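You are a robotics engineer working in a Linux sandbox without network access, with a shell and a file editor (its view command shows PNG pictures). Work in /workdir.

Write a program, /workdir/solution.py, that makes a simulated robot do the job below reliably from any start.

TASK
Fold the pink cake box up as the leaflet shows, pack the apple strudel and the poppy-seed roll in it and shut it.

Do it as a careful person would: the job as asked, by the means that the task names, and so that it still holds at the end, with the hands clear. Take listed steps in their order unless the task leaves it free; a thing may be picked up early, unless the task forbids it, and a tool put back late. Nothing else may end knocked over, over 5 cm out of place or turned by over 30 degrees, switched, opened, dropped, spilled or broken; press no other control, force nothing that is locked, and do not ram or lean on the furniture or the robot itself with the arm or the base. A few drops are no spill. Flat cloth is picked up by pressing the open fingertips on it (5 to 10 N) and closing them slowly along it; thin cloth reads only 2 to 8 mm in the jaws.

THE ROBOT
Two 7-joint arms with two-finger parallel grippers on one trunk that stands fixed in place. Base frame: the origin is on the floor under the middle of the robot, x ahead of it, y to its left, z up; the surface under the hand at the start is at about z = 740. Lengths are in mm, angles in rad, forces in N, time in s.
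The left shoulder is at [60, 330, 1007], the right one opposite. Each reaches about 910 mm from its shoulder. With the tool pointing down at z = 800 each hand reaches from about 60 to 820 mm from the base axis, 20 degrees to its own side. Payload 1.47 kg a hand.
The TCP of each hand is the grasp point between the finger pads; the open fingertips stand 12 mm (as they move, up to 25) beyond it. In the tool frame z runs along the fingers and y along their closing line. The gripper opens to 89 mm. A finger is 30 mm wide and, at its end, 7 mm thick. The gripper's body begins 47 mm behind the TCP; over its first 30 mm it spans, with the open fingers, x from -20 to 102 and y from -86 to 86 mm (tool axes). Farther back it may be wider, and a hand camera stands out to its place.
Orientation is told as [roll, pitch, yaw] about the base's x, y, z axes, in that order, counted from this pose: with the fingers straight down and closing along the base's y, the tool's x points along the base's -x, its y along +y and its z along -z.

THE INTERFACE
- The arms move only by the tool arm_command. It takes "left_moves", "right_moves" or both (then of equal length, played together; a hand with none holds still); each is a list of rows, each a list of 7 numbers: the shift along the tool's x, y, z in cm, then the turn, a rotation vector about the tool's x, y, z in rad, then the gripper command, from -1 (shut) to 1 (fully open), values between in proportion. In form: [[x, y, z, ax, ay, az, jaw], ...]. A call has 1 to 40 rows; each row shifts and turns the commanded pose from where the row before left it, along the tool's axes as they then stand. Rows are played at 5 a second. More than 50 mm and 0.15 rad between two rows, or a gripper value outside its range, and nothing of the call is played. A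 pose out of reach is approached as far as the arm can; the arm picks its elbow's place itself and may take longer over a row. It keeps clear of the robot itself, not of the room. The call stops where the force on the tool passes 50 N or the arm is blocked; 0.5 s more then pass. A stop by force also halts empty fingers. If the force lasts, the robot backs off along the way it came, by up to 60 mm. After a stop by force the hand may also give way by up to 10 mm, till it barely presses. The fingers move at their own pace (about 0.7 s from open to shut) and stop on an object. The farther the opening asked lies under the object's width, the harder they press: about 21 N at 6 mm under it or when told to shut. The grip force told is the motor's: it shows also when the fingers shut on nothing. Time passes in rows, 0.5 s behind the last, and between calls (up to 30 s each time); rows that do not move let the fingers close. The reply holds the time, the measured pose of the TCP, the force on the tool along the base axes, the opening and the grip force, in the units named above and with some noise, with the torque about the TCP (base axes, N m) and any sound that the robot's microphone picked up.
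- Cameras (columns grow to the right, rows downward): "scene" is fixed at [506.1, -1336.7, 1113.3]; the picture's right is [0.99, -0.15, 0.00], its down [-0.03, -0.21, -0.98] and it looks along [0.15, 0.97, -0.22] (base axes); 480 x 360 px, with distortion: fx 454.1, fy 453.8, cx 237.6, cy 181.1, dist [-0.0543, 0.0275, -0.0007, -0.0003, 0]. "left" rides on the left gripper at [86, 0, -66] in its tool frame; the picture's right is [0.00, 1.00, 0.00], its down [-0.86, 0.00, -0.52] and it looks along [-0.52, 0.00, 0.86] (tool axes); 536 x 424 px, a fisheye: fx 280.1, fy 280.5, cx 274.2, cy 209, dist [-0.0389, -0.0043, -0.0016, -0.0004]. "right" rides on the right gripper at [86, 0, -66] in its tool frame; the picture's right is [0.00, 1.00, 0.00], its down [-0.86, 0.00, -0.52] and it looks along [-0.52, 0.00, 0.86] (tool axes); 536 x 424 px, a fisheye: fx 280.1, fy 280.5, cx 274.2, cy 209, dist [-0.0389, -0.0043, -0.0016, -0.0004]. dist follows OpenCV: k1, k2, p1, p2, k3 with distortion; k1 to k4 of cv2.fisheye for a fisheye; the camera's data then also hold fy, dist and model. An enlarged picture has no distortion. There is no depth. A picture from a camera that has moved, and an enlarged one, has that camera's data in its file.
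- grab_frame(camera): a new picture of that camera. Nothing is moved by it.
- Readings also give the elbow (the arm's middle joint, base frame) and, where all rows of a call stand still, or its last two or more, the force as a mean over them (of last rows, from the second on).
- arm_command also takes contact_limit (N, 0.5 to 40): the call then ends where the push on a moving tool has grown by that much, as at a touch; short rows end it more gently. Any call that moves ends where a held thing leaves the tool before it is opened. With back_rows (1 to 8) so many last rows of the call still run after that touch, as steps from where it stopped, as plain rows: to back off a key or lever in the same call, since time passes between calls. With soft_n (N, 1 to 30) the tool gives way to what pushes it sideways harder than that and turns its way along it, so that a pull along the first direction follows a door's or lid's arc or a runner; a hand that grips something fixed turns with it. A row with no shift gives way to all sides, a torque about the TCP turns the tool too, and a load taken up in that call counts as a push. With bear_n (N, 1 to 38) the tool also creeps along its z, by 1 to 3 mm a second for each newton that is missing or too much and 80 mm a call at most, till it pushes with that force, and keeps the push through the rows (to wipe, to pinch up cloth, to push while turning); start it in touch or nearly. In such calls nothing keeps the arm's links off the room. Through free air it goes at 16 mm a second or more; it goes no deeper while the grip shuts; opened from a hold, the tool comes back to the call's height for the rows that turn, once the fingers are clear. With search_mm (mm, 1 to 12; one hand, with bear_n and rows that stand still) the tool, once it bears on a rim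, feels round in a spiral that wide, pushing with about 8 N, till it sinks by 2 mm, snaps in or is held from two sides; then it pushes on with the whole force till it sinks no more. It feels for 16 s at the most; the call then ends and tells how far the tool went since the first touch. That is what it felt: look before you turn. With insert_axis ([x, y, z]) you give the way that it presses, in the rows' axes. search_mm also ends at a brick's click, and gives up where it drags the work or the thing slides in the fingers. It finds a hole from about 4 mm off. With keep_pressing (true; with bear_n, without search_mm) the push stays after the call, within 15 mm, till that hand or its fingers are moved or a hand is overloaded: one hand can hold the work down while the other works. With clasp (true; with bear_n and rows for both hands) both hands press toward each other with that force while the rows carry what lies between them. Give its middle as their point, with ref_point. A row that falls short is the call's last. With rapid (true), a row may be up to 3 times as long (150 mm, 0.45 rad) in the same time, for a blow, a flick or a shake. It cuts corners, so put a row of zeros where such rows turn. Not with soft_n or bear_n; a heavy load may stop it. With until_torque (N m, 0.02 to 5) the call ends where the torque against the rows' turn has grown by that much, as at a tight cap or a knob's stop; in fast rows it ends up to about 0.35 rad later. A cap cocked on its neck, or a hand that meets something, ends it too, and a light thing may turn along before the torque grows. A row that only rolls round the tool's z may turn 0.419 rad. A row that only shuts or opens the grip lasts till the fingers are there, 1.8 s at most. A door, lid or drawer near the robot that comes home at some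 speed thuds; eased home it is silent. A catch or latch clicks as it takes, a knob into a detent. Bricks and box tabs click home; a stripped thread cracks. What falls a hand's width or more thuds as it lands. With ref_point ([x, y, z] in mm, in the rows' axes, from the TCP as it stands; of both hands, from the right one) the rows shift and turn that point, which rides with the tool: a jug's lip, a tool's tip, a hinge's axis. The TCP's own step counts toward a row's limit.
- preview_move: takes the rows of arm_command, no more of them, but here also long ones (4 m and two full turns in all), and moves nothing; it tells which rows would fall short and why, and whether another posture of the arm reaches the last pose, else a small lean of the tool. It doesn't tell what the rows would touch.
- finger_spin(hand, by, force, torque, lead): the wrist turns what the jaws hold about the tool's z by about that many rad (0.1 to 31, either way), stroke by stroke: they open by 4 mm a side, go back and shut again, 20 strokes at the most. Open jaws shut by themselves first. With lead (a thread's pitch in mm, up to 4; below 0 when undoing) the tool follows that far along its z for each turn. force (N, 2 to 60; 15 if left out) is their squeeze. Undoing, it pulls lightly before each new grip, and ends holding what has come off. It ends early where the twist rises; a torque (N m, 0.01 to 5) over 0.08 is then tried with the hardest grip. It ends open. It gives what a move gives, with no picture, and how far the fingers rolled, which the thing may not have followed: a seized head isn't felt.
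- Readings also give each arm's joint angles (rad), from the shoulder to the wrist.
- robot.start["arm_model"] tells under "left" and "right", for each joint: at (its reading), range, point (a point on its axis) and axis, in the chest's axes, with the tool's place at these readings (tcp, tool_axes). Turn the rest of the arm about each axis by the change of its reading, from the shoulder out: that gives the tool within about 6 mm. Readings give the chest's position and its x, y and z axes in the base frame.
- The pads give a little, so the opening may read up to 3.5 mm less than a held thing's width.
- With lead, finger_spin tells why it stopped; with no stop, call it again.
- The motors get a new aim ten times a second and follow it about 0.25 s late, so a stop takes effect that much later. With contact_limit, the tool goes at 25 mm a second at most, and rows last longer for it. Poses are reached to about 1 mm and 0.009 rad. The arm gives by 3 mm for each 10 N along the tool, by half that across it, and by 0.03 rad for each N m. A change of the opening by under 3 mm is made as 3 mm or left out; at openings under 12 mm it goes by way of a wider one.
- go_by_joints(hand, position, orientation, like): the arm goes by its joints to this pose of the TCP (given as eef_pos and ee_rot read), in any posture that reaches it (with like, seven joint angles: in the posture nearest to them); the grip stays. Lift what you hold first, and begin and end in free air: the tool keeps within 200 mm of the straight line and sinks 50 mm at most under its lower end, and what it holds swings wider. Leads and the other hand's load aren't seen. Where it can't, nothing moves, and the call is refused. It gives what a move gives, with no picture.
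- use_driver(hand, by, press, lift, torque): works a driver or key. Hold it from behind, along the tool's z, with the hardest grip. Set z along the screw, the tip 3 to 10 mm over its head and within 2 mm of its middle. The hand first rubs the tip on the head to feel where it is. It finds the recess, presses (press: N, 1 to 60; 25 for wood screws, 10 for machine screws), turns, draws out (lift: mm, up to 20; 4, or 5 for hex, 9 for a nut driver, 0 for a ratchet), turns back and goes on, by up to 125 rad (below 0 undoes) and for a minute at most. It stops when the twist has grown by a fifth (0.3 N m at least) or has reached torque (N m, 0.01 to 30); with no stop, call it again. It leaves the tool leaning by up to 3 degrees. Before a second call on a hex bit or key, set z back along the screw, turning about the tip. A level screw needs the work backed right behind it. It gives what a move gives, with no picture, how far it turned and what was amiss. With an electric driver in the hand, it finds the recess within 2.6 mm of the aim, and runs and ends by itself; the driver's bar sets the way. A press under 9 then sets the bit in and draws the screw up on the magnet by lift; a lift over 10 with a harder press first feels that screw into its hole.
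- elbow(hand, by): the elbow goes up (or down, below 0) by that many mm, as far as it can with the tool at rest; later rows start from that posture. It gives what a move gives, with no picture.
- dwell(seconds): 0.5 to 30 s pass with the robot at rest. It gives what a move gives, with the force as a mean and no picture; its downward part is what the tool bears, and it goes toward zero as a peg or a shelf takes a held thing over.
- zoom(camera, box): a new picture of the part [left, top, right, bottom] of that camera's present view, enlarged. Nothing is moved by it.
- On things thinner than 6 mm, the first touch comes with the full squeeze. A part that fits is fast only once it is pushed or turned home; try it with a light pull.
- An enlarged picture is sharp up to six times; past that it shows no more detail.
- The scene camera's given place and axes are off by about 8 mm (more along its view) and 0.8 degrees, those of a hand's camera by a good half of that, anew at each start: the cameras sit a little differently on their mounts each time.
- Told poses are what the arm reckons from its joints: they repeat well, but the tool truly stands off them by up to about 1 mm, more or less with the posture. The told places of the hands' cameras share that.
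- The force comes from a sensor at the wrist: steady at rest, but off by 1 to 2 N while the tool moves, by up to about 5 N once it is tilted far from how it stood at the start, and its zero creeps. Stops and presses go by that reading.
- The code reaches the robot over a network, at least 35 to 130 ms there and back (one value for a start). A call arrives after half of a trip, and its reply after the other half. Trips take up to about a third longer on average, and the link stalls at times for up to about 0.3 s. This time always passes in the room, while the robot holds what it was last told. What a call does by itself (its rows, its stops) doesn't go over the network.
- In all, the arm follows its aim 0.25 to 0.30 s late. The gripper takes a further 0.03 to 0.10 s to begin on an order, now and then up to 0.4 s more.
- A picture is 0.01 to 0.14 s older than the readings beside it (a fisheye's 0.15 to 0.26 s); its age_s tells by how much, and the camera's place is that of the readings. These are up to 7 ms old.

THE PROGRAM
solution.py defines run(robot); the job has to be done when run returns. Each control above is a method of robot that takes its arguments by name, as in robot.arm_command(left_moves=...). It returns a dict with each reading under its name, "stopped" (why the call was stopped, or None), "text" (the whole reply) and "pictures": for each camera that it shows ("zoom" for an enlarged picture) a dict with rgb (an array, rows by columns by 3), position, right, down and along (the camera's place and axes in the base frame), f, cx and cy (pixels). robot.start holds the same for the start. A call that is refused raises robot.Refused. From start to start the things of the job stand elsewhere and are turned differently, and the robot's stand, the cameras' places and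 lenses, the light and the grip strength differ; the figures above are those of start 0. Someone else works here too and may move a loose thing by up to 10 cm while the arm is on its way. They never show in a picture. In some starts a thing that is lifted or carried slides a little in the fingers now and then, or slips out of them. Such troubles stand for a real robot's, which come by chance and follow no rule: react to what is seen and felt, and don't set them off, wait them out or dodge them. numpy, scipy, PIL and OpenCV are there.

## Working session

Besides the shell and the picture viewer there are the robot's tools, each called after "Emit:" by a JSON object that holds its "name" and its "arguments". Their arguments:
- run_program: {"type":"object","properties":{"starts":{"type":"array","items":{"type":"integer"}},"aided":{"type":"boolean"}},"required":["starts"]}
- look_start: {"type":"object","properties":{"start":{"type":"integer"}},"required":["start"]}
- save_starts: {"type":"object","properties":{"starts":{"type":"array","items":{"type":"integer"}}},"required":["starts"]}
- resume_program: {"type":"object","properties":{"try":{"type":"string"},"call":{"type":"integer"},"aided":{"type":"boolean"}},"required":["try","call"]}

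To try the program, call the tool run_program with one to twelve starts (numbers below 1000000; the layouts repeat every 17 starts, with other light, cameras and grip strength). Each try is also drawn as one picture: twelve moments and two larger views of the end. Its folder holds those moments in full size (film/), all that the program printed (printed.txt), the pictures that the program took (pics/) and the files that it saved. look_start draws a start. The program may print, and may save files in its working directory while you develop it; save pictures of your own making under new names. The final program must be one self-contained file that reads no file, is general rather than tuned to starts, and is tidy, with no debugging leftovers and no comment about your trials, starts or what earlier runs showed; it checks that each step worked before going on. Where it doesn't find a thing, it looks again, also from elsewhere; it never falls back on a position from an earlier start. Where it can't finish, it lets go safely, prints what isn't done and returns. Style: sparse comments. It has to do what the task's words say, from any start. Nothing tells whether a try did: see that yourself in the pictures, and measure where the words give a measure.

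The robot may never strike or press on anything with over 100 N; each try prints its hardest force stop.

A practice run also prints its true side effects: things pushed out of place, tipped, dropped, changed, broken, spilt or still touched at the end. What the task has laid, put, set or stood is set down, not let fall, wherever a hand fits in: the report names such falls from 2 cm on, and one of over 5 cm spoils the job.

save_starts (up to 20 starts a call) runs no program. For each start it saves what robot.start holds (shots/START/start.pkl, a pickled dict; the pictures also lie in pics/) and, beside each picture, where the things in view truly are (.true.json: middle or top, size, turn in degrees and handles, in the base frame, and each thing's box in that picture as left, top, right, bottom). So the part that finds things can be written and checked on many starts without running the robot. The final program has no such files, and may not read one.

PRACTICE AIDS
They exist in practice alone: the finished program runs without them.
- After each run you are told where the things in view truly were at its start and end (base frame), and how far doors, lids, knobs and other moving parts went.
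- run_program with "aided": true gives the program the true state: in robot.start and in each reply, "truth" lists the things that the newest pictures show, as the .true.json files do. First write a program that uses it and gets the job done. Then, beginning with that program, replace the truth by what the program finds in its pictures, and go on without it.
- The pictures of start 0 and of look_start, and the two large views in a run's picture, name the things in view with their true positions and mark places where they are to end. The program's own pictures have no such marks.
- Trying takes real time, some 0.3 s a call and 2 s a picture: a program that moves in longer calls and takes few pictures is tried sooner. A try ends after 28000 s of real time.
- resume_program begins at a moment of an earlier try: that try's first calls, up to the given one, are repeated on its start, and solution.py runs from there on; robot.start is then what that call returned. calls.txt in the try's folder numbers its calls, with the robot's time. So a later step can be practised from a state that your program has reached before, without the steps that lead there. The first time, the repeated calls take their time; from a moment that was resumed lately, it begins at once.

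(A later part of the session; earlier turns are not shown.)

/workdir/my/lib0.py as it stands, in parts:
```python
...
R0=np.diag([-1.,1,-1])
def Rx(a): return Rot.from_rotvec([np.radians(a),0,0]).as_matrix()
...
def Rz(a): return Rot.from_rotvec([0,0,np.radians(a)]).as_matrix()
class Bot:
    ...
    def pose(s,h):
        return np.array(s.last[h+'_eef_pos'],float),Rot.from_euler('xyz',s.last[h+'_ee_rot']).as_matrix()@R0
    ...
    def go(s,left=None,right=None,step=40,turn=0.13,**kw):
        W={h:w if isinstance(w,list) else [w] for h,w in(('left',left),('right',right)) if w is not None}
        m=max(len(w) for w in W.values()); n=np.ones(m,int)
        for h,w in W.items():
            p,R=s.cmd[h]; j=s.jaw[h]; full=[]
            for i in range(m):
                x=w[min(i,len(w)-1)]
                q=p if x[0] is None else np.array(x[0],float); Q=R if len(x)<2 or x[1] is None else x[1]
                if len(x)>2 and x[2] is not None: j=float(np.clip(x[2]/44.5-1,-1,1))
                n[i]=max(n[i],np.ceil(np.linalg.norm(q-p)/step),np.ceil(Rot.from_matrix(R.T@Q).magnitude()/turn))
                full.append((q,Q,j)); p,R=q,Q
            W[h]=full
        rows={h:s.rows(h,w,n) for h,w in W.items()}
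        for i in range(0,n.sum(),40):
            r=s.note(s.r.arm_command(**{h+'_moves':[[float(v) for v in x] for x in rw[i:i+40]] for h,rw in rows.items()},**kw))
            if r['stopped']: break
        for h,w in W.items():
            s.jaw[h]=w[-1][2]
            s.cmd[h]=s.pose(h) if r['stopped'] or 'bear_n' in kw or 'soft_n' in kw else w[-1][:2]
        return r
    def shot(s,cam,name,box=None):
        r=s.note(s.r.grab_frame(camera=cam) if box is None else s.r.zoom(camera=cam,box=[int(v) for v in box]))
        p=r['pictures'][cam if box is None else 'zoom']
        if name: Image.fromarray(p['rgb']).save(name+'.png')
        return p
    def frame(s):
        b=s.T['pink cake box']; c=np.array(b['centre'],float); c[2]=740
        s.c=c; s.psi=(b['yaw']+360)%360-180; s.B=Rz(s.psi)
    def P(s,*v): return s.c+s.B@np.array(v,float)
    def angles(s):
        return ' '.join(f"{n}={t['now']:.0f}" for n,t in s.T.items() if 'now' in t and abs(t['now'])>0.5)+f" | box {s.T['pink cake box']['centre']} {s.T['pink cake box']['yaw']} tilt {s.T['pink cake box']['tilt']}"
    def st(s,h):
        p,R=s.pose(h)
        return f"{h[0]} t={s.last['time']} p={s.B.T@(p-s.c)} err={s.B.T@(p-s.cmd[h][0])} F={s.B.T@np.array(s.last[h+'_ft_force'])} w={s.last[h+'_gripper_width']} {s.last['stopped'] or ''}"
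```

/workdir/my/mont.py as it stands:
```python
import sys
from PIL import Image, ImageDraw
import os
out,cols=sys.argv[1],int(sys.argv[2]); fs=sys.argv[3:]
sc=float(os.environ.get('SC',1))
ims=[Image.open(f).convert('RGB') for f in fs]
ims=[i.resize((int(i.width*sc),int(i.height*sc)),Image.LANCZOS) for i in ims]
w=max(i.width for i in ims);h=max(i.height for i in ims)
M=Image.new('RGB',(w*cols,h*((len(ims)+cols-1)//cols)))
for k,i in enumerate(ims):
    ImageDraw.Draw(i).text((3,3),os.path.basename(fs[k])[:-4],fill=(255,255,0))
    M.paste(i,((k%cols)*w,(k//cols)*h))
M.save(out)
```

Emit:
{"name": "run_program", "arguments": {"starts": [7], "aided": true}}

```text
start 7: the program ran to its end; ended at 80 s after 58 calls; force stops 1, the hardest at 50 N; side effects: none; picture: runs/004_start7/film.png
truly, at the start (base frame, mm): pink cake box middle [645.0, -90.0, 741.0], turned -171.0 degrees; apple strudel middle [701.0, 249.0, 769.0], turned -29.0 degrees; pink cake box inside top [645.0, -92.0, 743.0], turned -171.0 degrees; poppy-seed roll middle [774.0, 208.0, 769.0], turned -29.0 degrees; pink cake box right side middle [531.0, -107.0, 741.0], turned to 0.0 degrees (shut 90.0, open 0.0); pink cake box right back ear middle [549.0, -226.0, 741.0], turned to 0.0 degrees (shut 90.0, open 0.0); pink cake box right front ear middle [512.0, 14.0, 741.0], turned to -0.0 degrees (shut 90.0, open 0.0); pink cake box right lid wing middle [577.0, -343.0, 741.0], turned to 0.0 degrees (shut 90.0, open 0.0); pink cake box back wall middle [663.0, -209.0, 741.0], turned to -0.0 degrees (shut 90.0, open 0.0); pink cake box front wall middle [627.0, 30.0, 741.0], turned to -0.0 degrees (shut 90.0, open 0.0); pink cake box wall top middle [622.0, 57.0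, 741.0], turned to -0.0 degrees (shut 90.0, open 0.0); pink cake box lid middle [681.0, -323.0, 741.0], turned to 0.0 degrees (shut 90.0, open 0.0); pink cake box inner wall middle [618.0, 83.0, 741.0], turned to 0.0 degrees (shut 90.0, open 0.0)
truly, at the end (base frame, mm): pink cake box middle [645.0, -90.0, 741.0], turned -171.0 degrees; apple strudel middle [701.0, 249.0, 769.0], turned -29.0 degrees; pink cake box inside top [645.0, -92.0, 743.0], turned -171.0 degrees; poppy-seed roll middle [774.0, 208.0, 769.0], turned -29.0 degrees; pink cake box right side middle [531.0, -107.0, 741.0], turned to 0.0 degrees (shut 90.0, open 0.0); pink cake box right front ear middle [512.0, 14.0, 741.0], turned to -0.0 degrees (shut 90.0, open 0.0); pink cake box right back ear middle [549.0, -226.0, 741.0], turned to 0.0 degrees (shut 90.0, open 0.0); pink cake box inner wall middle [618.0, 83.0, 741.0], turned to 0.0 degrees (shut 90.0, open 0.0); pink cake box wall top middle [622.0, 57.0, 741.0], turned to -0.0 degrees (shut 90.0, open 0.0); pink cake box front wall middle [627.0, 30.0, 741.0], turned to -0.0 degrees (shut 90.0, open 0.0); pink cake box back wall middle [663.0, -209.0, 741.0], turned to -0.0 degrees (shut 90.0, open 0.0); pink cake box right lid wing middle [577.0, -343.0, 741.0], turned to 0.0 degrees (shut 90.0, open 0.0); pink cake box left front ear middle [741.0, 49.0, 741.0], turned to -0.0 degrees (shut 90.0, open 0.0); pink cake box lid middle [681.0, -323.0, 741.0], turned to 0.0 degrees (shut 90.0, open 0.0); cooling board middle [738.0, 229.0, 747.0], turned -29.0 degrees; pink cake box left side middle [759.0, -72.0, 741.0], turned to 0.0 degrees (shut 90.0, open 0.0)
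truly, parts that move: pink cake box right side turns from 90 (shut) to 0 (open) degrees: 0 at the start, 0 to 0 on the way, 0 at the end; pink cake box right back ear turns from 90 (shut) to 0 (open) degrees: 0 at the start, 0 to 0 on the way, 0 at the end; pink cake box right front ear turns from 90 (shut) to 0 (open) degrees: -0 at the start, -0 to -0 on the way, -0 at the end; pink cake box right lid wing turns from 90 (shut) to 0 (open) degrees: 0 at the start, 0 to 0 on the way, 0 at the end; pink cake box back wall turns from 90 (shut) to 0 (open) degrees: -0 at the start, -0 to -0 on the way, -0 at the end; pink cake box front wall turns from 90 (shut) to 0 (open) degrees: -0 at the start, -0 to -0 on the way, -0 at the end; pink cake box wall top turns from 90 (shut) to 0 (open) degrees: -0 at the start, -0 to -0 on the way, -0 at the end; pink cake box lid turns from 90 (shut) to 0 (open) degrees: 0 at the start, 0 to 0 on the way, 0 at the end
y 3 l t=8.9 p=[453.6 329.6  21.2] err=[0. 0. 0.] F=[-0.6 -0.1 -0.4] w=0.0 stopped in row 9 (le
y 8 l t=11.5 p=[453.1 330.5  16.7] err=[0. 0. 0.] F=[-0.6  0.3  0.1] w=0.0 stopped in row 5 (l
y 14 l t=13.8 p=[447.  329.5   9.5] err=[0. 0. 0.] F=[-1.2 -0.2  0.3] w=0.0 stopped in row 4 (l
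y 20 l t=16.5 p=[446.8 330.5   4.6] err=[0. 0. 0.] F=[-1.1  0.1  0.1] w=0.0 stopped in row 5 (l
y 26 l t=19.1 p=[446.9 329.3  -1.4] err=[0. 0. 0.] F=[-0.5  0.1 -0.5] w=0.0 stopped in row 5 (l
y 32 l t=21.7 p=[447.1 330.1  -7.9] err=[0. 0. 0.] F=[-0.4  0.  -0.5] w=0.0 stopped in row 5 (l
y 38 l t=24.4 p=[446.9 330.4 -13.6] err=[0. 0. 0.] F=[-0.7  0.   0.3] w=0.0 stopped in row 5 (l
y 44 l t=26.8 p=[443.7 329.9 -19.2] err=[0. 0. 0.] F=[ 0.1  0.4 -0.3] w=0.0 stopped in row 4 (l
y 50 l t=29.1 p=[436.8 329.9 -26. ] err=[0. 0. 0.] F=[ 0.1 -0.1 -0.3] w=0.0 stopped in row 4 (l
y 56 l t=31.5 p=[432.6 329.8 -30.6] err=[0. 0. 0.] F=[-1.  -0.1  1.5] w=0.0 stopped in row 4 (l
y 62 l t=33.5 p=[421.  330.4 -34.4] err=[0. 0. 0.] F=[-0.1  0.  -0.3] w=0.0 stopped in row 2 (l
y 70 l t=35.6 p=[410.4 330.1 -38.1] err=[0. 0. 0.] F=[-0.7 -0.1  0.8] w=0.0 stopped in row 2 (l
-x 3 l t=45.3 p=[445.5 329.8  20. ] err=[0. 0. 0.] F=[-0.4 -0.2 -0.5] w=0.0 stopped in row 7 (l
-x 8 l t=47.9 p=[445.6 330.7  17. ] err=[0. 0. 0.] F=[-1.3 -0.1  0.8] w=0.0 stopped in row 5 (l
-x 14 l t=50.6 p=[445.6 329.   10. ] err=[0. 0. 0.] F=[-0.5 -0.2 -0.4] w=0.0 stopped in row 5 (l
-x 20 l t=53.2 p=[445.4 330.3   4. ] err=[0. 0. 0.] F=[-0.9 -0.1  0.1] w=0.0 stopped in row 5 (l
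-x 26 l t=55.9 p=[445.4 329.2  -2. ] err=[0. 0. 0.] F=[-0.6  0.   0.2] w=0.0 stopped in row 5 (l
-x 32 l t=58.5 p=[445.3 330.9  -7.3] err=[0. 0. 0.] F=[-0.7  0.  -0.1] w=0.0 stopped in row 5 (l
-x 38 l t=61.4 p=[444.9 329.9 -12.6] err=[0. 0. 0.] F=[-0.7  0.1  0.5] w=0.0 stopped in row 5 (l
-x 44 l t=64.0 p=[444.2 330.1 -20.9] err=[0. 0. 0.] F=[ 0.1 -0.2 -0.2] w=0.0 stopped in row 5 (l
-x 50 l t=66.7 p=[444.2 329.3 -26.2] err=[0. 0. 0.] F=[-0.2  0.   0.1] w=0.0 stopped in row 6 (l
-x 56 l t=69.4 p=[444.3 330.  -31.6] err=[0. 0. 0.] F=[-0.4 -0.1  0. ] w=0.0 stopped in row 6 (l
-x 62 l t=72.0 p=[444.3 330.2 -37.4] err=[0. 0. 0.] F=[-0.4  0.  -0.1] w=0.0 stopped in row 5 (l
-x 70 l t=74.7 p=[444.2 329.9 -45.5] err=[0. 0. 0.] F=[-0.6  0.   0.2] w=0.0 stopped in row 5 (l
```

```bash
cd /workdir; cd runs/004*; python3 ../../my/mont.py ../../my/m.png 2 s1.png s2.png l1.png r1.png
```

```text
(no output)
```

View /workdir/my/m.png

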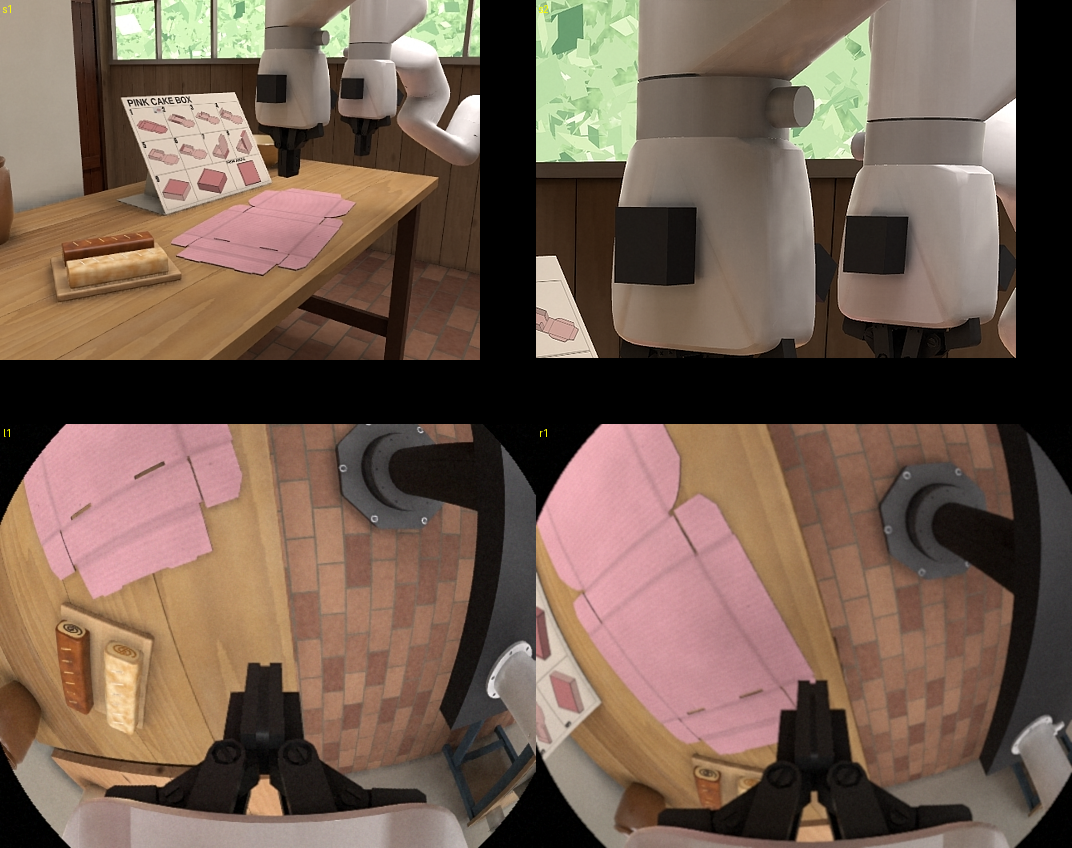

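```bash
cd /workdir; cat my/lib0.py > solution.py; cat >> solution.py <<'E'
def run(robot):
    b=Bot(robot); b.frame(); P=b.P
    b.go(left=([400,300,1000],),right=(P(0,-60,40),b.B@R0,89))
    b.go(right=(P(0,-60,5),),contact_limit=2,step=3); print(b.st('right'))
    p=b.cmd['right'][0]
    b.go(right=(p-[0,0,3],)); print(b.st('right'))
    b.go(right=([560,-150,p[2]-3],R0),step=10,turn=0.04); print(b.st('right'))
    b.go(right=([480,-200,900],Rz(90)@R0,0))
    b.shot('right','a0'); b.frame(); print(b.angles())
    RL=b.B@Rx(-25)@Rz(-90)@R0
    b.go(left=(P(-30,40,60),RL,0))
    b.go(left=(P(-30,40,10),),contact_limit=2,step=3); print(b.st('left'))
    b.go(left=(b.cmd['left'][0]-[0,0,4],)); print(b.st('left'))
    RR=b.B@Rz(90)@R0
    b.go(right=(P(-158,-40,50),RR,0))
    b.go(right=(P(-158,-40,10),),contact_limit=2,step=3); print(b.st('right'))
    z=b.cmd['right'][0][2]-740+0.6
    b.go(right=(P(-158,-40,z),))
    b.go(right=(P(-135,-40,z),),contact_limit=2,step=2); print(b.st('right'))
    x=(b.B.T@(b.cmd['right'][0]-b.c))[0]
    for a in (0,4,8,14,20,30):
        A=np.radians(a)
        b.go(right=(P(x+48*(1-np.cos(A))+1+a*0.03,-40,z+48*np.sin(A)),),step=2); print(a,b.st('right')); print('   ',b.st('left'),b.angles())
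    b.shot('scene','a1',[100,130,340,310]); print(b.angles())
    def pt(a,r=38):
        A=np.radians(a)
        return P(-91.5-r*np.cos(A)-1.5*np.sin(A)-7,-40,1.5+r*np.sin(A)+24.4)
    def top(a):
        A=np.radians(a)
        return P(-91.5-48*np.cos(A)-1.5*np.sin(A)-7,-40,1.5+48*np.sin(A)+24.4-6)
    for a in (45,60,75,90):
        b.go(right=(top(a),),step=4); print(a,b.st('right'),b.angles())
    b.go(right=(top(90)-b.B@[55,0,0],)); b.shot('right','a2'); print(b.angles())
    robot.dwell(seconds=10); b.shot('right',None); print(b.angles())
    for a in (105,120,135):
        b.go(right=[(top(60),),(top(90),),(pt(a,40),)],step=8); print(a,b.st('right'),b.angles())
        b.shot('right',None); print(b.angles())
        b.go(right=(top(90)-b.B@[55,0,0],)); b.shot('right','a3'); print(b.angles())
    for i in range(3):
        robot.dwell(seconds=20); b.shot('right',None); print(b.angles())
E
```

```text
(no output)
```

Emit:
{"name": "run_program", "arguments": {"starts": [6], "aided": true}}

```text
start 6: the program ran to its end; ended at 128 s after 46 calls; force stops 0; side effects: cake box is still touched; picture: runs/005_start6/film.png
truly, at the start (base frame, mm): pink cake box middle [588.0, -74.0, 741.0], turned -169.0 degrees; apple strudel middle [830.0, 161.0, 769.0], turned -180.0 degrees; pink cake box inside top [589.0, -76.0, 743.0], turned -169.0 degrees; poppy-seed roll middle [746.0, 161.0, 769.0], turned -180.0 degrees; pink cake box right side middle [475.0, -95.0, 741.0], turned to 0.0 degrees (shut 90.0, open 0.0); pink cake box right back ear middle [497.0, -214.0, 741.0], turned to 0.0 degrees (shut 90.0, open 0.0); pink cake box inner wall middle [556.0, 98.0, 741.0], turned to 0.0 degrees (shut 90.0, open 0.0); pink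 cake box right front ear middle [452.0, 25.0, 741.0], turned to -0.0 degrees (shut 90.0, open 0.0); pink cake box back wall middle [611.0, -193.0, 741.0], turned to -0.0 degrees (shut 90.0, open 0.0); pink cake box wall top middle [561.0, 71.0, 741.0], turned to -0.0 degrees (shut 90.0, open 0.0); pink cake box right lid wing middle [528.0, -329.0, 741.0], turned to 0.0 degrees (shut 90.0, open 0.0); pink cake box front wall middle [566.0, 45.0, 741.0], turned to -0.0 degrees (shut 90.0, open 0.0); pink cake box lid middle [632.0, -306.0, 741.0], turned to 0.0 degrees (shut 90.0, open 0.0); pink cake box left side middle [702.0, -53.0, 741.0], turned to 0.0 degrees (shut 90.0, open 0.0); pink cake box left back ear middle [724.0, -171.0, 741.0], turned to 0.0 degrees (shut 90.0, open 0.0); pink cake box left front ear middle [679.0, 67.0, 741.0], turned to -0.0 degrees (shut 90.0, open 0.0)
truly, at the end (base frame, mm): pink cake box middle [571.0, -80.0, 741.0], turned -171.0 degrees; apple strudel middle [830.0, 161.0, 769.0], turned -180.0 degrees; pink cake box inside top [572.0, -82.0, 743.0], turned -171.0 degrees; poppy-seed roll middle [746.0, 161.0, 769.0], turned -180.0 degrees; pink cake box front wall middle [553.0, 39.0, 741.0], turned to 0.0 degrees (shut 90.0, open 0.0); pink cake box wall top middle [549.0, 66.0, 742.0], turned to -0.0 degrees (shut 90.0, open 0.0); pink cake box right front ear middle [439.0, 23.0, 742.0], turned to 0.0 degrees (shut 90.0, open 0.0); pink cake box right side middle [457.0, -98.0, 742.0], turned to 0.1 degrees (shut 90.0, open 0.0); pink cake box right back ear middle [475.0, -216.0, 742.0], turned to 0.1 degrees (shut 90.0, open 0.0); pink cake box inner wall middle [545.0, 93.0, 742.0], turned to -0.0 degrees (shut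 90.0, open 0.0); pink cake box back wall middle [590.0, -200.0, 741.0], turned to 0.0 degrees (shut 90.0, open 0.0); pink cake box left front ear middle [667.0, 58.0, 742.0], turned to -0.0 degrees (shut 90.0, open 0.0); pink cake box left side middle [686.0, -63.0, 742.0], turned to 0.1 degrees (shut 90.0, open 0.0); pink cake box right lid wing middle [503.0, -333.0, 742.0], turned to 0.0 degrees (shut 90.0, open 0.0); pink cake box lid middle [607.0, -314.0, 742.0], turned to -0.0 degrees (shut 90.0, open 0.0); pink cake box left back ear middle [704.0, -182.0, 742.0], turned to 0.1 degrees (shut 90.0, open 0.0)
truly, parts that move: pink cake box right side turns from 90 (shut) to 0 (open) degrees: 0 at the start, 0 to 0.1 on the way, 0.1 at the end; pink cake box right back ear turns from 90 (shut) to 0 (open) degrees: 0 at the start, 0 to 0.1 on the way, 0.1 at the end; pink cake box inner wall turns from 90 (shut) to 0 (open) degrees: 0 at the start, 0 to 0 on the way, -0 at the end; pink cake box right front ear turns from 90 (shut) to 0 (open) degrees: -0 at the start, -0 to -0 on the way, 0 at the end; pink cake box back wall turns from 90 (shut) to 0 (open) degrees: -0 at the start, -0 to -0 on the way, 0 at the end; pink cake box wall top turns from 90 (shut) to 0 (open) degrees: -0 at the start, -0 to -0 on the way, -0 at the end; pink cake box right lid wing turns from 90 (shut) to 0 (open) degrees: 0 at the start, 0 to 0 on the way, 0 at the end; pink cake box front wall turns from 90 (shut) to 0 (open) degrees: -0 at the start, -0 to -0 on the way, 0 at the end
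] w=0.0   | box [571.0, -80.0, 741.0] -171.0 tilt 0
4 r t=29.1 p=[-74.6 -81.1  31.7] err=[ 59.2 -41.1  17.8] F=[-0.1  0.2 -0.1] w=0.0 
    l t=29.1 p=[-39.2  81.9  31.7] err=[ 0.1 -0.2  3.8] F=[-1.   1.2  5.8] w=0.0   | box [571.0, -80.0, 741.0] -171.0 tilt 0
8 r t=30.1 p=[-74.5 -81.   35.4] err=[ 58.8 -41.   18.1] F=[0.  0.1 0. ] w=0.0 
    l t=30.1 p=[-39.2  81.8  31.7] err=[ 0.1 -0.3  3.8] F=[-1.   1.2  5.8] w=0.0   | box [571.0, -80.0, 741.0] -171.0 tilt 0
14 r t=31.3 p=[-72.8 -82.4  39.8] err=[ 59.4 -42.4  17.6] F=[0.1 0.3 0. ] w=0.0 
    l t=31.3 p=[-39.1  81.8  31.7] err=[ 0.2 -0.3  3.8] F=[-1.   1.1  5.9] w=0.0   | box [571.0, -80.0, 741.0] -171.0 tilt 0
20 r t=32.5 p=[-71.6 -83.   44.4] err=[ 58.9 -43.   17.4] F=[-0.1  0.3  0.1] w=0.0 
    l t=32.5 p=[-39.1  81.8  31.7] err=[ 0.2 -0.3  3.8] F=[-0.9  1.1  5.8] w=0.0   | box [571.0, -80.0, 741.0] -171.0 tilt 0
30 r t=34.2 p=[-69.6 -87.3  49.7] err=[ 57.1 -47.3  15.1] F=[0.  0.2 0.2] w=0.0 
    l t=34.2 p=[-39.1  81.8  31.7] err=[ 0.2 -0.3  3.8] F=[-0.8  1.   5.8] w=0.0   | box [571.0, -80.0, 741.0] -171.0 tilt 0
 | box [571.0, -80.0, 741.0] -171.0 tilt 0
45 r t=36.2 p=[-74.4 -82.8  69.5] err=[ 59.1 -42.8  15.7] F=[ 0.   0.1 -0.1] w=0.0   | box [571.0, -80.0, 741.0] -171.0 tilt 0
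60 r t=37.8 p=[-67.3 -90.6  76.4] err=[ 56.5 -50.6  14.9] F=[-0.2  0.3  0. ] w=0.0   | box [571.0, -80.0, 741.0] -171.0 tilt 0
75 r t=38.8 p=[-65.5 -89.7  78.3] err=[ 46.8 -49.7  12. ] F=[-0.1  0.   0. ] w=0.0   | box [571.0, -80.0, 741.0] -171.0 tilt 0
90 r t=40.2 p=[-59.7 -99.5  76.1] err=[ 40.3 -59.5   8.2] F=[0.  0.2 0. ] w=0.0   | box [571.0, -80.0, 741.0] -171.0 tilt 0
 | box [571.0, -80.0, 741.0] -171.0 tilt 0
 | box [571.0, -80.0, 741.0] -171.0 tilt 0
105 r t=54.9 p=[ -56.7 -101.4   75.3] err=[ 32.9 -61.4  10.8] F=[-0.2  0.2  0.3] w=0.0   | box [571.0, -80.0, 741.0] -171.0 tilt 0
 | box [571.0, -80.0, 741.0] -171.0 tilt 0
 | box [571.0, -80.0, 741.0] -171.0 tilt 0
120 r t=59.1 p=[ -55.1 -104.2   73.4] err=[ 24.7 -64.2  12.9] F=[-0.2  0.4  0. ] w=0.0   | box [571.0, -80.0, 741.0] -171.0 tilt 0
 | box [571.0, -80.0, 741.0] -171.0 tilt 0
 | box [571.0, -80.0, 741.0] -171.0 tilt 0
135 r t=64.1 p=[ -51.  -108.8   66.1] err=[ 20.2 -68.8  11.9] F=[ 0.1 -0.1 -0.1] w=0.0   | box [571.0, -80.0, 741.0] -171.0 tilt 0
 | box [571.0, -80.0, 741.0] -171.0 tilt 0
 | box [571.0, -80.0, 741.0] -171.0 tilt 0
 | box [571.0, -80.0, 741.0] -171.0 tilt 0
 | box [571.0, -80.0, 741.0] -171.0 tilt 0
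 | box [571.0, -80.0, 741.0] -171.0 tilt 0
```

```bash
cd /workdir; cd runs/005*; cut -c1-200 printed.txt; python3 ../../my/mont.py ../../my/m.png 2 a?.png
```

```text
r t=5.1 p=[  0.3 -59.8  15.4] err=[0. 0. 0.] F=[ 0.1 -0.1  0.7] w=88.8 stopped in row 11 (right hand): the force on the tool changed by as much as was asked; the commanded pose now lies on the row's l
r t=5.9 p=[  0.5 -59.4  15.1] err=[0.2 0.4 2.7] F=[-2.  -0.2  5.1] w=89.2 
r t=7.5 p=[-41.  -69.4  14.9] err=[ 1.  -0.1  2.5] F=[2.5 0.4 5.2] w=89.2 
 | box [571.0, -80.0, 741.0] -171.0 tilt 0
l t=18.0 p=[-39.2  82.1  31.9] err=[0. 0. 0.] F=[-0.3 -0.5  0.6] w=0.0 stopped in row 17 (left hand): the force on the tool changed by as much as was asked; the commanded pose now lies on the row's li
l t=18.8 p=[-39.2  82.   31.7] err=[-0.  -0.1  3.8] F=[-1.1  1.6  5.9] w=0.0 
r t=23.2 p=[-90.1 -63.1  28.9] err=[ 67.9 -23.1  18.9] F=[-0.1  0.1  0.3] w=0.0 
r t=27.2 p=[-74.8 -81.2  28.4] err=[ 60.2 -41.2  17.8] F=[-0.   0.4 -0.1] w=0.0 
0 r t=28.1 p=[-74.8 -81.3  28.4] err=[ 59.2 -41.3  17.8] F=[-0.1  0.3 -0.1] w=0.0 
    l t=28.1 p=[-39.2  81.9  31.7] err=[ 0.1 -0.2  3.8] F=[-0.9  1.3  5.9] w=0.0   | box [571.0, -80.0, 741.0] -171.0 tilt 0
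4 r t=29.1 p=[-74.6 -81.1  31.7] err=[ 59.2 -41.1  17.8] F=[-0.1  0.2 -0.1] w=0.0 
    l t=29.1 p=[-39.2  81.9  31.7] err=[ 0.1 -0.2  3.8] F=[-1.   1.2  5.8] w=0.0   | box [571.0, -80.0, 741.0] -171.0 tilt 0
8 r t=30.1 p=[-74.5 -81.   35.4] err=[ 58.8 -41.   18.1] F=[0.  0.1 0. ] w=0.0 
    l t=30.1 p=[-39.2  81.8  31.7] err=[ 0.1 -0.3  3.8] F=[-1.   1.2  5.8] w=0.0   | box [571.0, -80.0, 741.0] -171.0 tilt 0
14 r t=31.3 p=[-72.8 -82.4  39.8] err=[ 59.4 -42.4  17.6] F=[0.1 0.3 0. ] w=0.0 
    l t=31.3 p=[-39.1  81.8  31.7] err=[ 0.2 -0.3  3.8] F=[-1.   1.1  5.9] w=0.0   | box [571.0, -80.0, 741.0] -171.0 tilt 0
20 r t=32.5 p=[-71.6 -83.   44.4] err=[ 58.9 -43.   17.4] F=[-0.1  0.3  0.1] w=0.0 
    l t=32.5 p=[-39.1  81.8  31.7] err=[ 0.2 -0.3  3.8] F=[-0.9  1.1  5.8] w=0.0   | box [571.0, -80.0, 741.0] -171.0 tilt 0
30 r t=34.2 p=[-69.6 -87.3  49.7] err=[ 57.1 -47.3  15.1] F=[0.  0.2 0.2] w=0.0 
    l t=34.2 p=[-39.1  81.8  31.7] err=[ 0.2 -0.3  3.8] F=[-0.8  1.   5.8] w=0.0   | box [571.0, -80.0, 741.0] -171.0 tilt 0
 | box [571.0, -80.0, 741.0] -171.0 tilt 0
45 r t=36.2 p=[-74.4 -82.8  69.5] err=[ 59.1 -42.8  15.7] F=[ 0.   0.1 -0.1] w=0.0   | box [571.0, -80.0, 741.0] -171.0 tilt 0
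60 r t=37.8 p=[-67.3 -90.6  76.4] err=[ 56.5 -50.6  14.9] F=[-0.2  0.3  0. ] w=0.0   | box [571.0, -80.0, 741.0] -171.0 tilt 0
75 r t=38.8 p=[-65.5 -89.7  78.3] err=[ 46.8 -49.7  12. ] F=[-0.1  0.   0. ] w=0.0   | box [571.0, -80.0, 741.0] -171.0 tilt 0
90 r t=40.2 p=[-59.7 -99.5  76.1] err=[ 40.3 -59.5   8.2] F=[0.  0.2 0. ] w=0.0   | box [571.0, -80.0, 741.0] -171.0 tilt 0
 | box [571.0, -80.0, 741.0] -171.0 tilt 0
 | box [571.0, -80.0, 741.0] -171.0 tilt 0
105 r t=54.9 p=[ -56.7 -101.4   75.3] err=[ 32.9 -61.4  10.8] F=[-0.2  0.2  0.3] w=0.0   | box [571.0, -80.0, 741.0] -171.0 tilt 0
 | box [571.0, -80.0, 741.0] -171.0 tilt 0
 | box [571.0, -80.0, 741.0] -171.0 tilt 0
120 r t=59.1 p=[ -55.1 -104.2   73.4] err=[ 24.7 -64.2  12.9] F=[-0.2  0.4  0. ] w=0.0   | box [571.0, -80.0, 741.0] -171.0 tilt 0
 | box [571.0, -80.0, 741.0] -171.0 tilt 0
 | box [571.0, -80.0, 741.0] -171.0 tilt 0
135 r t=64.1 p=[ -51.  -108.8   66.1] err=[ 20.2 -68.8  11.9] F=[ 0.1 -0.1 -0.1] w=0.0   | box [571.0, -80.0, 741.0] -171.0 tilt 0
 | box [571.0, -80.0, 741.0] -171.0 tilt 0
 | box [571.0, -80.0, 741.0] -171.0 tilt 0
 | box [571.0, -80.0, 741.0] -171.0 tilt 0
 | box [571.0, -80.0, 741.0] -171.0 tilt 0
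 | box [571.0, -80.0, 741.0] -171.0 tilt 0
```

View /workdir/my/m.png

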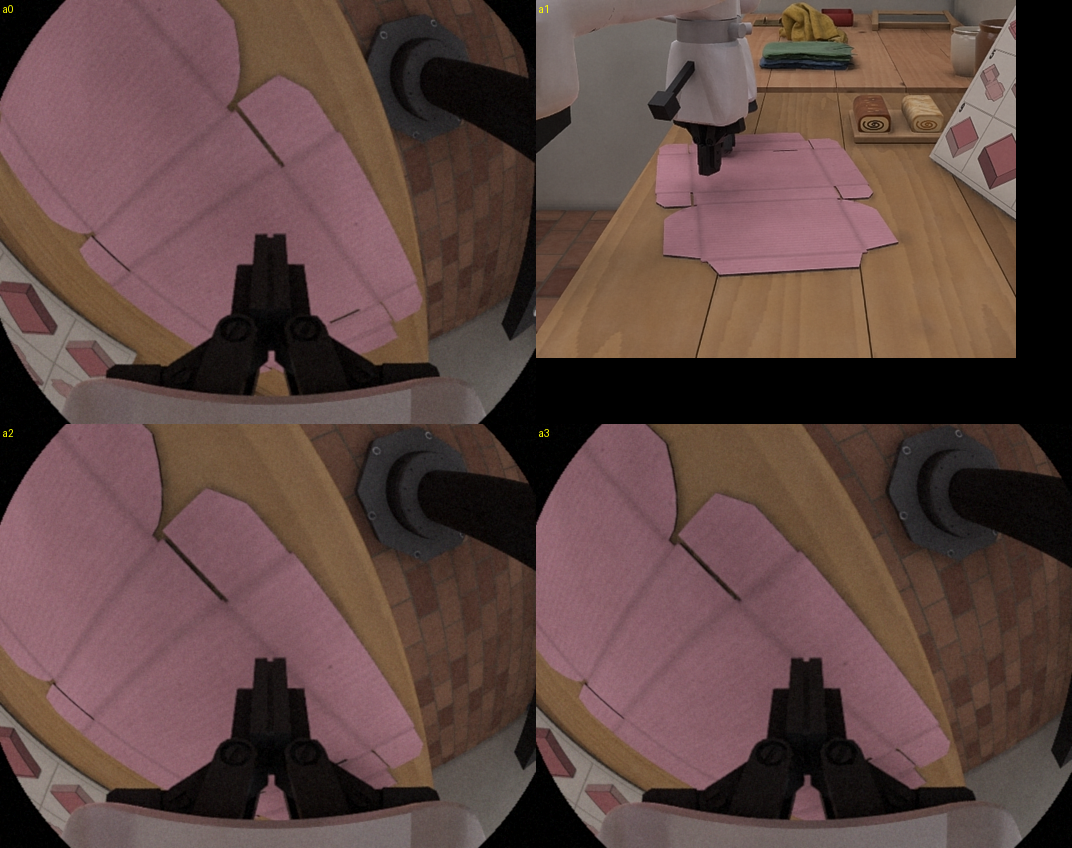

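```bash
cd /workdir; python3 - <<'E'
s=open('my/lib0.py').read()
s=s.replace("""            s.cmd[h]=s.pose(h) if r['stopped'] or 'bear_n' in kw or 'soft_n' in kw else w[-1][:2]
""","""            s.cmd[h]=s.pose(h) if r['stopped'] or 'bear_n' in kw or 'soft_n' in kw else w[-1][:2]
            e=np.linalg.norm(s.pose(h)[0]-s.cmd[h][0]); f=np.linalg.norm(r[h+'_ft_force'])
            if e>3+f*0.6 or Rot.from_matrix(s.pose(h)[1].T@s.cmd[h][1]).magnitude()>0.06:
                print('SHORT',h,round(e,1),np.array(r[h+'_joint angles']).round(2).tolist(),s.extra(r)); s.cmd[h]=s.pose(h)
""")
s=s.replace("    def shot(","""    def extra(s,r): return ' / '.join(l for l in r['text'].split('\\n') if not l.startswith(('left_','right_','chest','time','left joints','right joints')))
    def shot(""")
s=s.replace("{s.last['stopped'] or ''}","{(s.last['stopped'] or '')[:18]}")
open('my/lib0.py','w').write(s)
E
cat my/lib0.py > solution.py; cat >> solution.py <<'E'
def run(robot):
    b=Bot(robot); b.c=np.array([571,-80,740.]); b.B=Rz(9); P=b.P
    print(robot.start['text'])
    RR=b.B@Rz(90)@R0
    n=12
    rows=b.rows('right',[(P(-158,-40,50),RR,-1)],[n])
    r=robot.preview_move(right_moves=[[float(v) for v in x] for x in rows]); print(r['text']); print({k:v for k,v in r.items() if k!='text'})
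    r=b.go(right=(P(-158,-40,50),RR,0)); print(r['text'])
E
cat runs/005*/calls.txt | head -14
```

```text
1 2.3 s arm_command
2 5.1 s arm_command
3 5.9 s arm_command
4 7.5 s arm_command
5 10.2 s arm_command
6 10.3 s grab_frame
7 13.4 s arm_command
8 18.0 s arm_command
9 18.8 s arm_command
10 19.8 s arm_command
11 23.2 s arm_command
12 24.1 s arm_command
13 27.2 s arm_command
14 28.1 s arm_command
```

Emit:
{"name": "resume_program", "arguments": {"try": "005_start6", "call": 9, "aided": true}}

```text
start 6: the program ran to its end; ended at 20 s after 2 calls; force stops 0; side effects: cake box is still touched; picture: runs/006_start6/film.png
truly, at the start (base frame, mm): pink cake box middle [588.0, -74.0, 741.0], turned -169.0 degrees; apple strudel middle [830.0, 161.0, 769.0], turned -180.0 degrees; pink cake box inside top [589.0, -76.0, 743.0], turned -169.0 degrees; poppy-seed roll middle [746.0, 161.0, 769.0], turned -180.0 degrees; pink cake box right side middle [475.0, -95.0, 741.0], turned to 0.0 degrees (shut 90.0, open 0.0); pink cake box right back ear middle [497.0, -214.0, 741.0], turned to 0.0 degrees (shut 90.0, open 0.0); pink cake box inner wall middle [556.0, 98.0, 741.0], turned to 0.0 degrees (shut 90.0, open 0.0); pink cake box right front ear middle [452.0, 25.0, 741.0], turned to -0.0 degrees (shut 90.0, open 0.0); pink cake box back wall middle [611.0, -193.0, 741.0], turned to -0.0 degrees (shut 90.0, open 0.0); pink cake box wall top middle [561.0, 71.0, 741.0], turned to -0.0 degrees (shut 90.0, open 0.0); pink cake box right lid wing middle [528.0, -329.0, 741.0], turned to 0.0 degrees (shut 90.0, open 0.0); pink cake box front wall middle [566.0, 45.0, 741.0], turned to -0.0 degrees (shut 90.0, open 0.0); pink cake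 box lid middle [632.0, -306.0, 741.0], turned to 0.0 degrees (shut 90.0, open 0.0); pink cake box left side middle [702.0, -53.0, 741.0], turned to 0.0 degrees (shut 90.0, open 0.0); pink cake box left back ear middle [724.0, -171.0, 741.0], turned to 0.0 degrees (shut 90.0, open 0.0); pink cake box left front ear middle [679.0, 67.0, 741.0], turned to -0.0 degrees (shut 90.0, open 0.0)
truly, at the end (base frame, mm): pink cake box middle [571.0, -80.0, 741.0], turned -171.0 degrees; apple strudel middle [830.0, 161.0, 769.0], turned -180.0 degrees; pink cake box inside top [572.0, -82.0, 743.0], turned -171.0 degrees; poppy-seed roll middle [746.0, 161.0, 769.0], turned -180.0 degrees; pink cake box front wall middle [553.0, 39.0, 741.0], turned to 0.0 degrees (shut 90.0, open 0.0); pink cake box wall top middle [549.0, 66.0, 742.0], turned to -0.0 degrees (shut 90.0, open 0.0); pink cake box right front ear middle [439.0, 24.0, 742.0], turned to 0.0 degrees (shut 90.0, open 0.0); pink cake box inner wall middle [545.0, 93.0, 742.0], turned to -0.0 degrees (shut 90.0, open 0.0); pink cake box right side middle [457.0, -97.0, 742.0], turned to 0.1 degrees (shut 90.0, open 0.0); pink cake box right back ear middle [475.0, -216.0, 742.0], turned to 0.1 degrees (shut 90.0, open 0.0); pink cake box back wall middle [589.0, -199.0, 741.0], turned to -0.0 degrees (shut 90.0, open 0.0); pink cake box left front ear middle [667.0, 58.0, 742.0], turned to -0.0 degrees (shut 90.0, open 0.0); pink cake box left side middle [686.0, -63.0, 742.0], turned to 0.1 degrees (shut 90.0, open 0.0); pink cake box right lid wing middle [503.0, -333.0, 742.0], turned to 0.0 degrees (shut 90.0, open 0.0); pink cake box lid middle [607.0, -314.0, 742.0], turned to -0.0 degrees (shut 90.0, open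 0.0); pink cake box left back ear middle [703.0, -181.0, 742.0], turned to 0.1 degrees (shut 90.0, open 0.0)
truly, parts that move: pink cake box right side turns from 90 (shut) to 0 (open) degrees: 0 at the start, 0 to 0.1 on the way, 0.1 at the end; pink cake box right back ear turns from 90 (shut) to 0 (open) degrees: 0 at the start, 0 to 0.1 on the way, 0.1 at the end; pink cake box inner wall turns from 90 (shut) to 0 (open) degrees: 0 at the start, 0 to 0 on the way, -0 at the end; pink cake box right front ear turns from 90 (shut) to 0 (open) degrees: -0 at the start, -0 to -0 on the way, 0 at the end; pink cake box back wall turns from 90 (shut) to 0 (open) degrees: -0 at the start, -0 to -0 on the way, -0 at the end; pink cake box wall top turns from 90 (shut) to 0 (open) degrees: -0 at the start, -0 to -0 on the way, -0 at the end; pink cake box right lid wing turns from 90 (shut) to 0 (open) degrees: 0 at the start, 0 to 0 on the way, 0 at the end; pink cake box front wall turns from 90 (shut) to 0 (open) degrees: -0 at the start, -0 to -0 on the way, 0 at the end
s': [-0.99, -0.15, 0.0], 'pivot': [470.0, -190.0, 742.0], 'now': 0.1, 'shut_open': [90.0, 0.0]}, {'name': 'pink cake box back wall', 'centre': [589.0, -199.0, 741.0], 'moves': 'turns', 'axis': [-0.99, -0.15, 0.0], 'pivot': [586.0, -175.0, 741.0], 'now': -0.0, 'shut_open': [90.0, 0.0]}, {'name': 'pink cake box left front ear', 'centre': [667.0, 58.0, 742.0], 'handles': [[654.0, 79.0, 742.0]], 'moves': 'turns', 'axis': [0.99, 0.15, 0.0], 'pivot': [672.0, 30.0, 742.0], 'now': -0.0, 'shut_open': [90.0, 0.0]}, {'name': 'pink cake box left side', 'centre': [686.0, -63.0, 742.0], 'moves': 'turns', 'axis': [0.15, -0.99, 0.0], 'pivot': [662.0, -66.0, 741.0], 'now': 0.1, 'shut_open': [90.0, 0.0]}, {'name': 'pink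 cake box right lid wing', 'centre': [503.0, -333.0, 742.0], 'handles': [[491.0, -345.0, 742.0]], 'moves': 'turns', 'axis': [-0.15, 0.99, 0.0], 'pivot': [521.0, -327.0, 741.0], 'now': 0.0, 'shut_open': [90.0, 0.0]}, {'name': 'pink cake box lid', 'centre': [607.0, -314.0, 742.0], 'moves': 'turns', 'axis': [-0.99, -0.15, 0.0], 'pivot': [593.0, -223.0, 742.0], 'now': -0.0, 'shut_open': [90.0, 0.0]}, {'name': 'pink cake box left back ear', 'centre': [703.0, -181.0, 742.0], 'handles': [[697.0, -203.0, 742.0]], 'moves': 'turns', 'axis': [-0.99, -0.15, 0.0], 'pivot': [700.0, -155.0, 742.0], 'now': 0.1, 'shut_open': [90.0, 0.0]}], 'pictures': {}}
SHORT right 113.8 [-0.89, 1.7, 1.89, 2.09, -1.52, 1.91, -3.06] right hand out of reach, approached as far as the arm can: row 1 (row 1: joint 7 at its end (1 is at the shoulder); short by 23.0 mm and 0.122 rad)
time: 19.7
left_eef_pos: [519.5, -4.9, 771.9]
left_ee_rot: [-0.035, -0.393, -1.239]
left_ft_force: [-1.4, 1.2, 5.9]
left_wrist_torque: [0.08, 0.0, 0.03]
left_gripper_width: 0.0
left_finger_force: 21.4
left_joint angles: [2.482, -1.581, -1.658, 1.986, -1.614, 1.101, -3.058]
left_elbow: [323.9, 468.0, 1000.0]
right_eef_pos: [503.7, -186.5, 856.0]
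right_ee_rot: [0.0, -0.002, 1.106]
right_ft_force: [-0.2, 0.2, 0.2]
right_wrist_torque: [-0.04, -0.01, 0.0]
right_gripper_width: 0.0
right_finger_force: 22.5
right_joint angles: [-0.894, 1.698, 1.887, 2.091, -1.524, 1.906, -3.063]
right_elbow: [282.1, -527.0, 986.0]
right hand out of reach, approached as far as the arm can: row 1 (row 1: joint 7 at its end (1 is at the shoulder); short by 23.0 mm and 0.122 rad)
right joints allow a turn about the tool's z of: [6.109, 0.0]
chest position: [-0.1, 0.0, 1007.0]
chest axes: [[1.0, 0.0, 0.0001], [0.0, 1.0, 0.0], [-0.0001, 0.0, 1.0]]
```

```bash
cd /workdir; ls runs; cat runs/006*/printed.txt | cut -c1-900
```

```text
002_start7
003_start2
004_start7
005_start6
006_start6
time: 18.8
left_eef_pos: [519.5, -4.9, 771.9]
left_ee_rot: [-0.033, -0.393, -1.239]
left_ft_force: [-1.3, 1.4, 5.9]
left_wrist_torque: [0.08, -0.01, 0.03]
left_gripper_width: 0.0
left_finger_force: 22.1
left_joint angles: [2.482, -1.581, -1.658, 1.988, -1.616, 1.101, -3.058]
left_elbow: [323.9, 468.0, 1000.0]
right_eef_pos: [503.8, -186.5, 856.0]
right_ee_rot: [0.0, -0.002, 1.106]
right_ft_force: [-0.1, 0.0, 0.0]
right_wrist_torque: [-0.01, -0.01, 0.0]
right_gripper_width: 0.0
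right_finger_force: 22.4
right_joint angles: [-0.894, 1.698, 1.887, 2.091, -1.524, 1.906, -3.063]
right_elbow: [282.1, -527.0, 986.0]
left joints allow a turn about the tool's z of: [0.0, -6.109]
chest position: [-0.1, 0.0, 1007.0]
chest axes: [[1.0, 0.0, 0.0001], [0.0, 1.0, 0.0], [-0.0001, 0.0, 1.0]]
right hand would fall short: row 1, 2, 3, 4, 5, 6, 7, 8, 9, 10, 11, 12 (row 1: joint 7 at its end (1 is at the shoulder); short by 9.0 mm and 0.052 rad; another posture of the arm reaches the last pose)
{'stopped': None, 'right hand would fall short': 'row 1, 2, 3, 4, 5, 6, 7, 8, 9, 10, 11, 12 (row 1: joint 7 at its end (1 is at the shoulder); short by 9.0 mm and 0.052 rad; another posture of the arm reaches the last pose)', 'truth': [{'name': 'pink cake box', 'centre': [571.0, -80.0, 741.0], 'size': [183.0, 193.0, 3.0], 'yaw': -171.0, 'tilt': 0, 'foot_top_z': [740.0, 743.0]}, {'name': 'apple strudel', 'centre': [830.0, 161.0, 769.0], 'size': [52.0, 150.0, 30.0], 'yaw': -180.0, 'tilt': 0, 'foot_top_z': [754.0, 784.0]}, {'name': 'pink cake box inside', 'top': [572.0, -82.0, 743.0], 'size': [156.0, 156.0], 'yaw': -171.0}, {'name': 'poppy-seed roll', 'centre': [746.0, 161.0, 769.0], 'size': [52.0, 150.0, 30.0], 'yaw': -180.0, 'tilt': 0, 'foot_top_z': [754.0, 784.0]}, {'name': 'pink cake box front wall', 'centre': [553.0, 39.0, 741.0], 'moves': 'turns', 'axis': [0.99, 0.15, 0.0], 'pivot': [
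SHORT right 113.8 [-0.89, 1.7, 1.89, 2.09, -1.52, 1.91, -3.06] right hand out of reach, approached as far as the arm can: row 1 (row 1: joint 7 at its end (1 is at the shoulder); short by 23.0 mm and 0.122 rad)
time: 19.7
left_eef_pos: [519.5, -4.9, 771.9]
left_ee_rot: [-0.035, -0.393, -1.239]
left_ft_force: [-1.4, 1.2, 5.9]
left_wrist_torque: [0.08, 0.0, 0.03]
left_gripper_width: 0.0
left_finger_force: 21.4
left_joint angles: [2.482, -1.581, -1.658, 1.986, -1.614, 1.101, -3.058]
left_elbow: [323.9, 468.0, 1000.0]
right_eef_pos: [503.7, -186.5, 856.0]
right_ee_rot: [0.0, -0.002, 1.106]
right_ft_force: [-0.2, 0.2, 0.2]
right_wrist_torque: [-0.04, -0.01, 0.0]
right_gripper_width: 0.0
right_finger_force: 22.5
right_joint angles: [-0.894, 1.698, 1.887, 2.091, -1.524, 1.906, -3.063]
right_elbow: [282.1, -527.0, 986.0]
right hand out of reach, approached as far as the arm can: row 1 (row 1: joint 7 at its end (1 is at the shoulder); short by 23.0 mm and 0.122 rad)
right joints allow a turn about the tool's z of: [6.109, 0.0]
chest position: [-0.1, 0.0, 1007.0]
chest axes: [[1.0, 0.0, 0.0001], [0.0, 1.0, 0.0], [-0.0001, 0.0, 1.0]]
```

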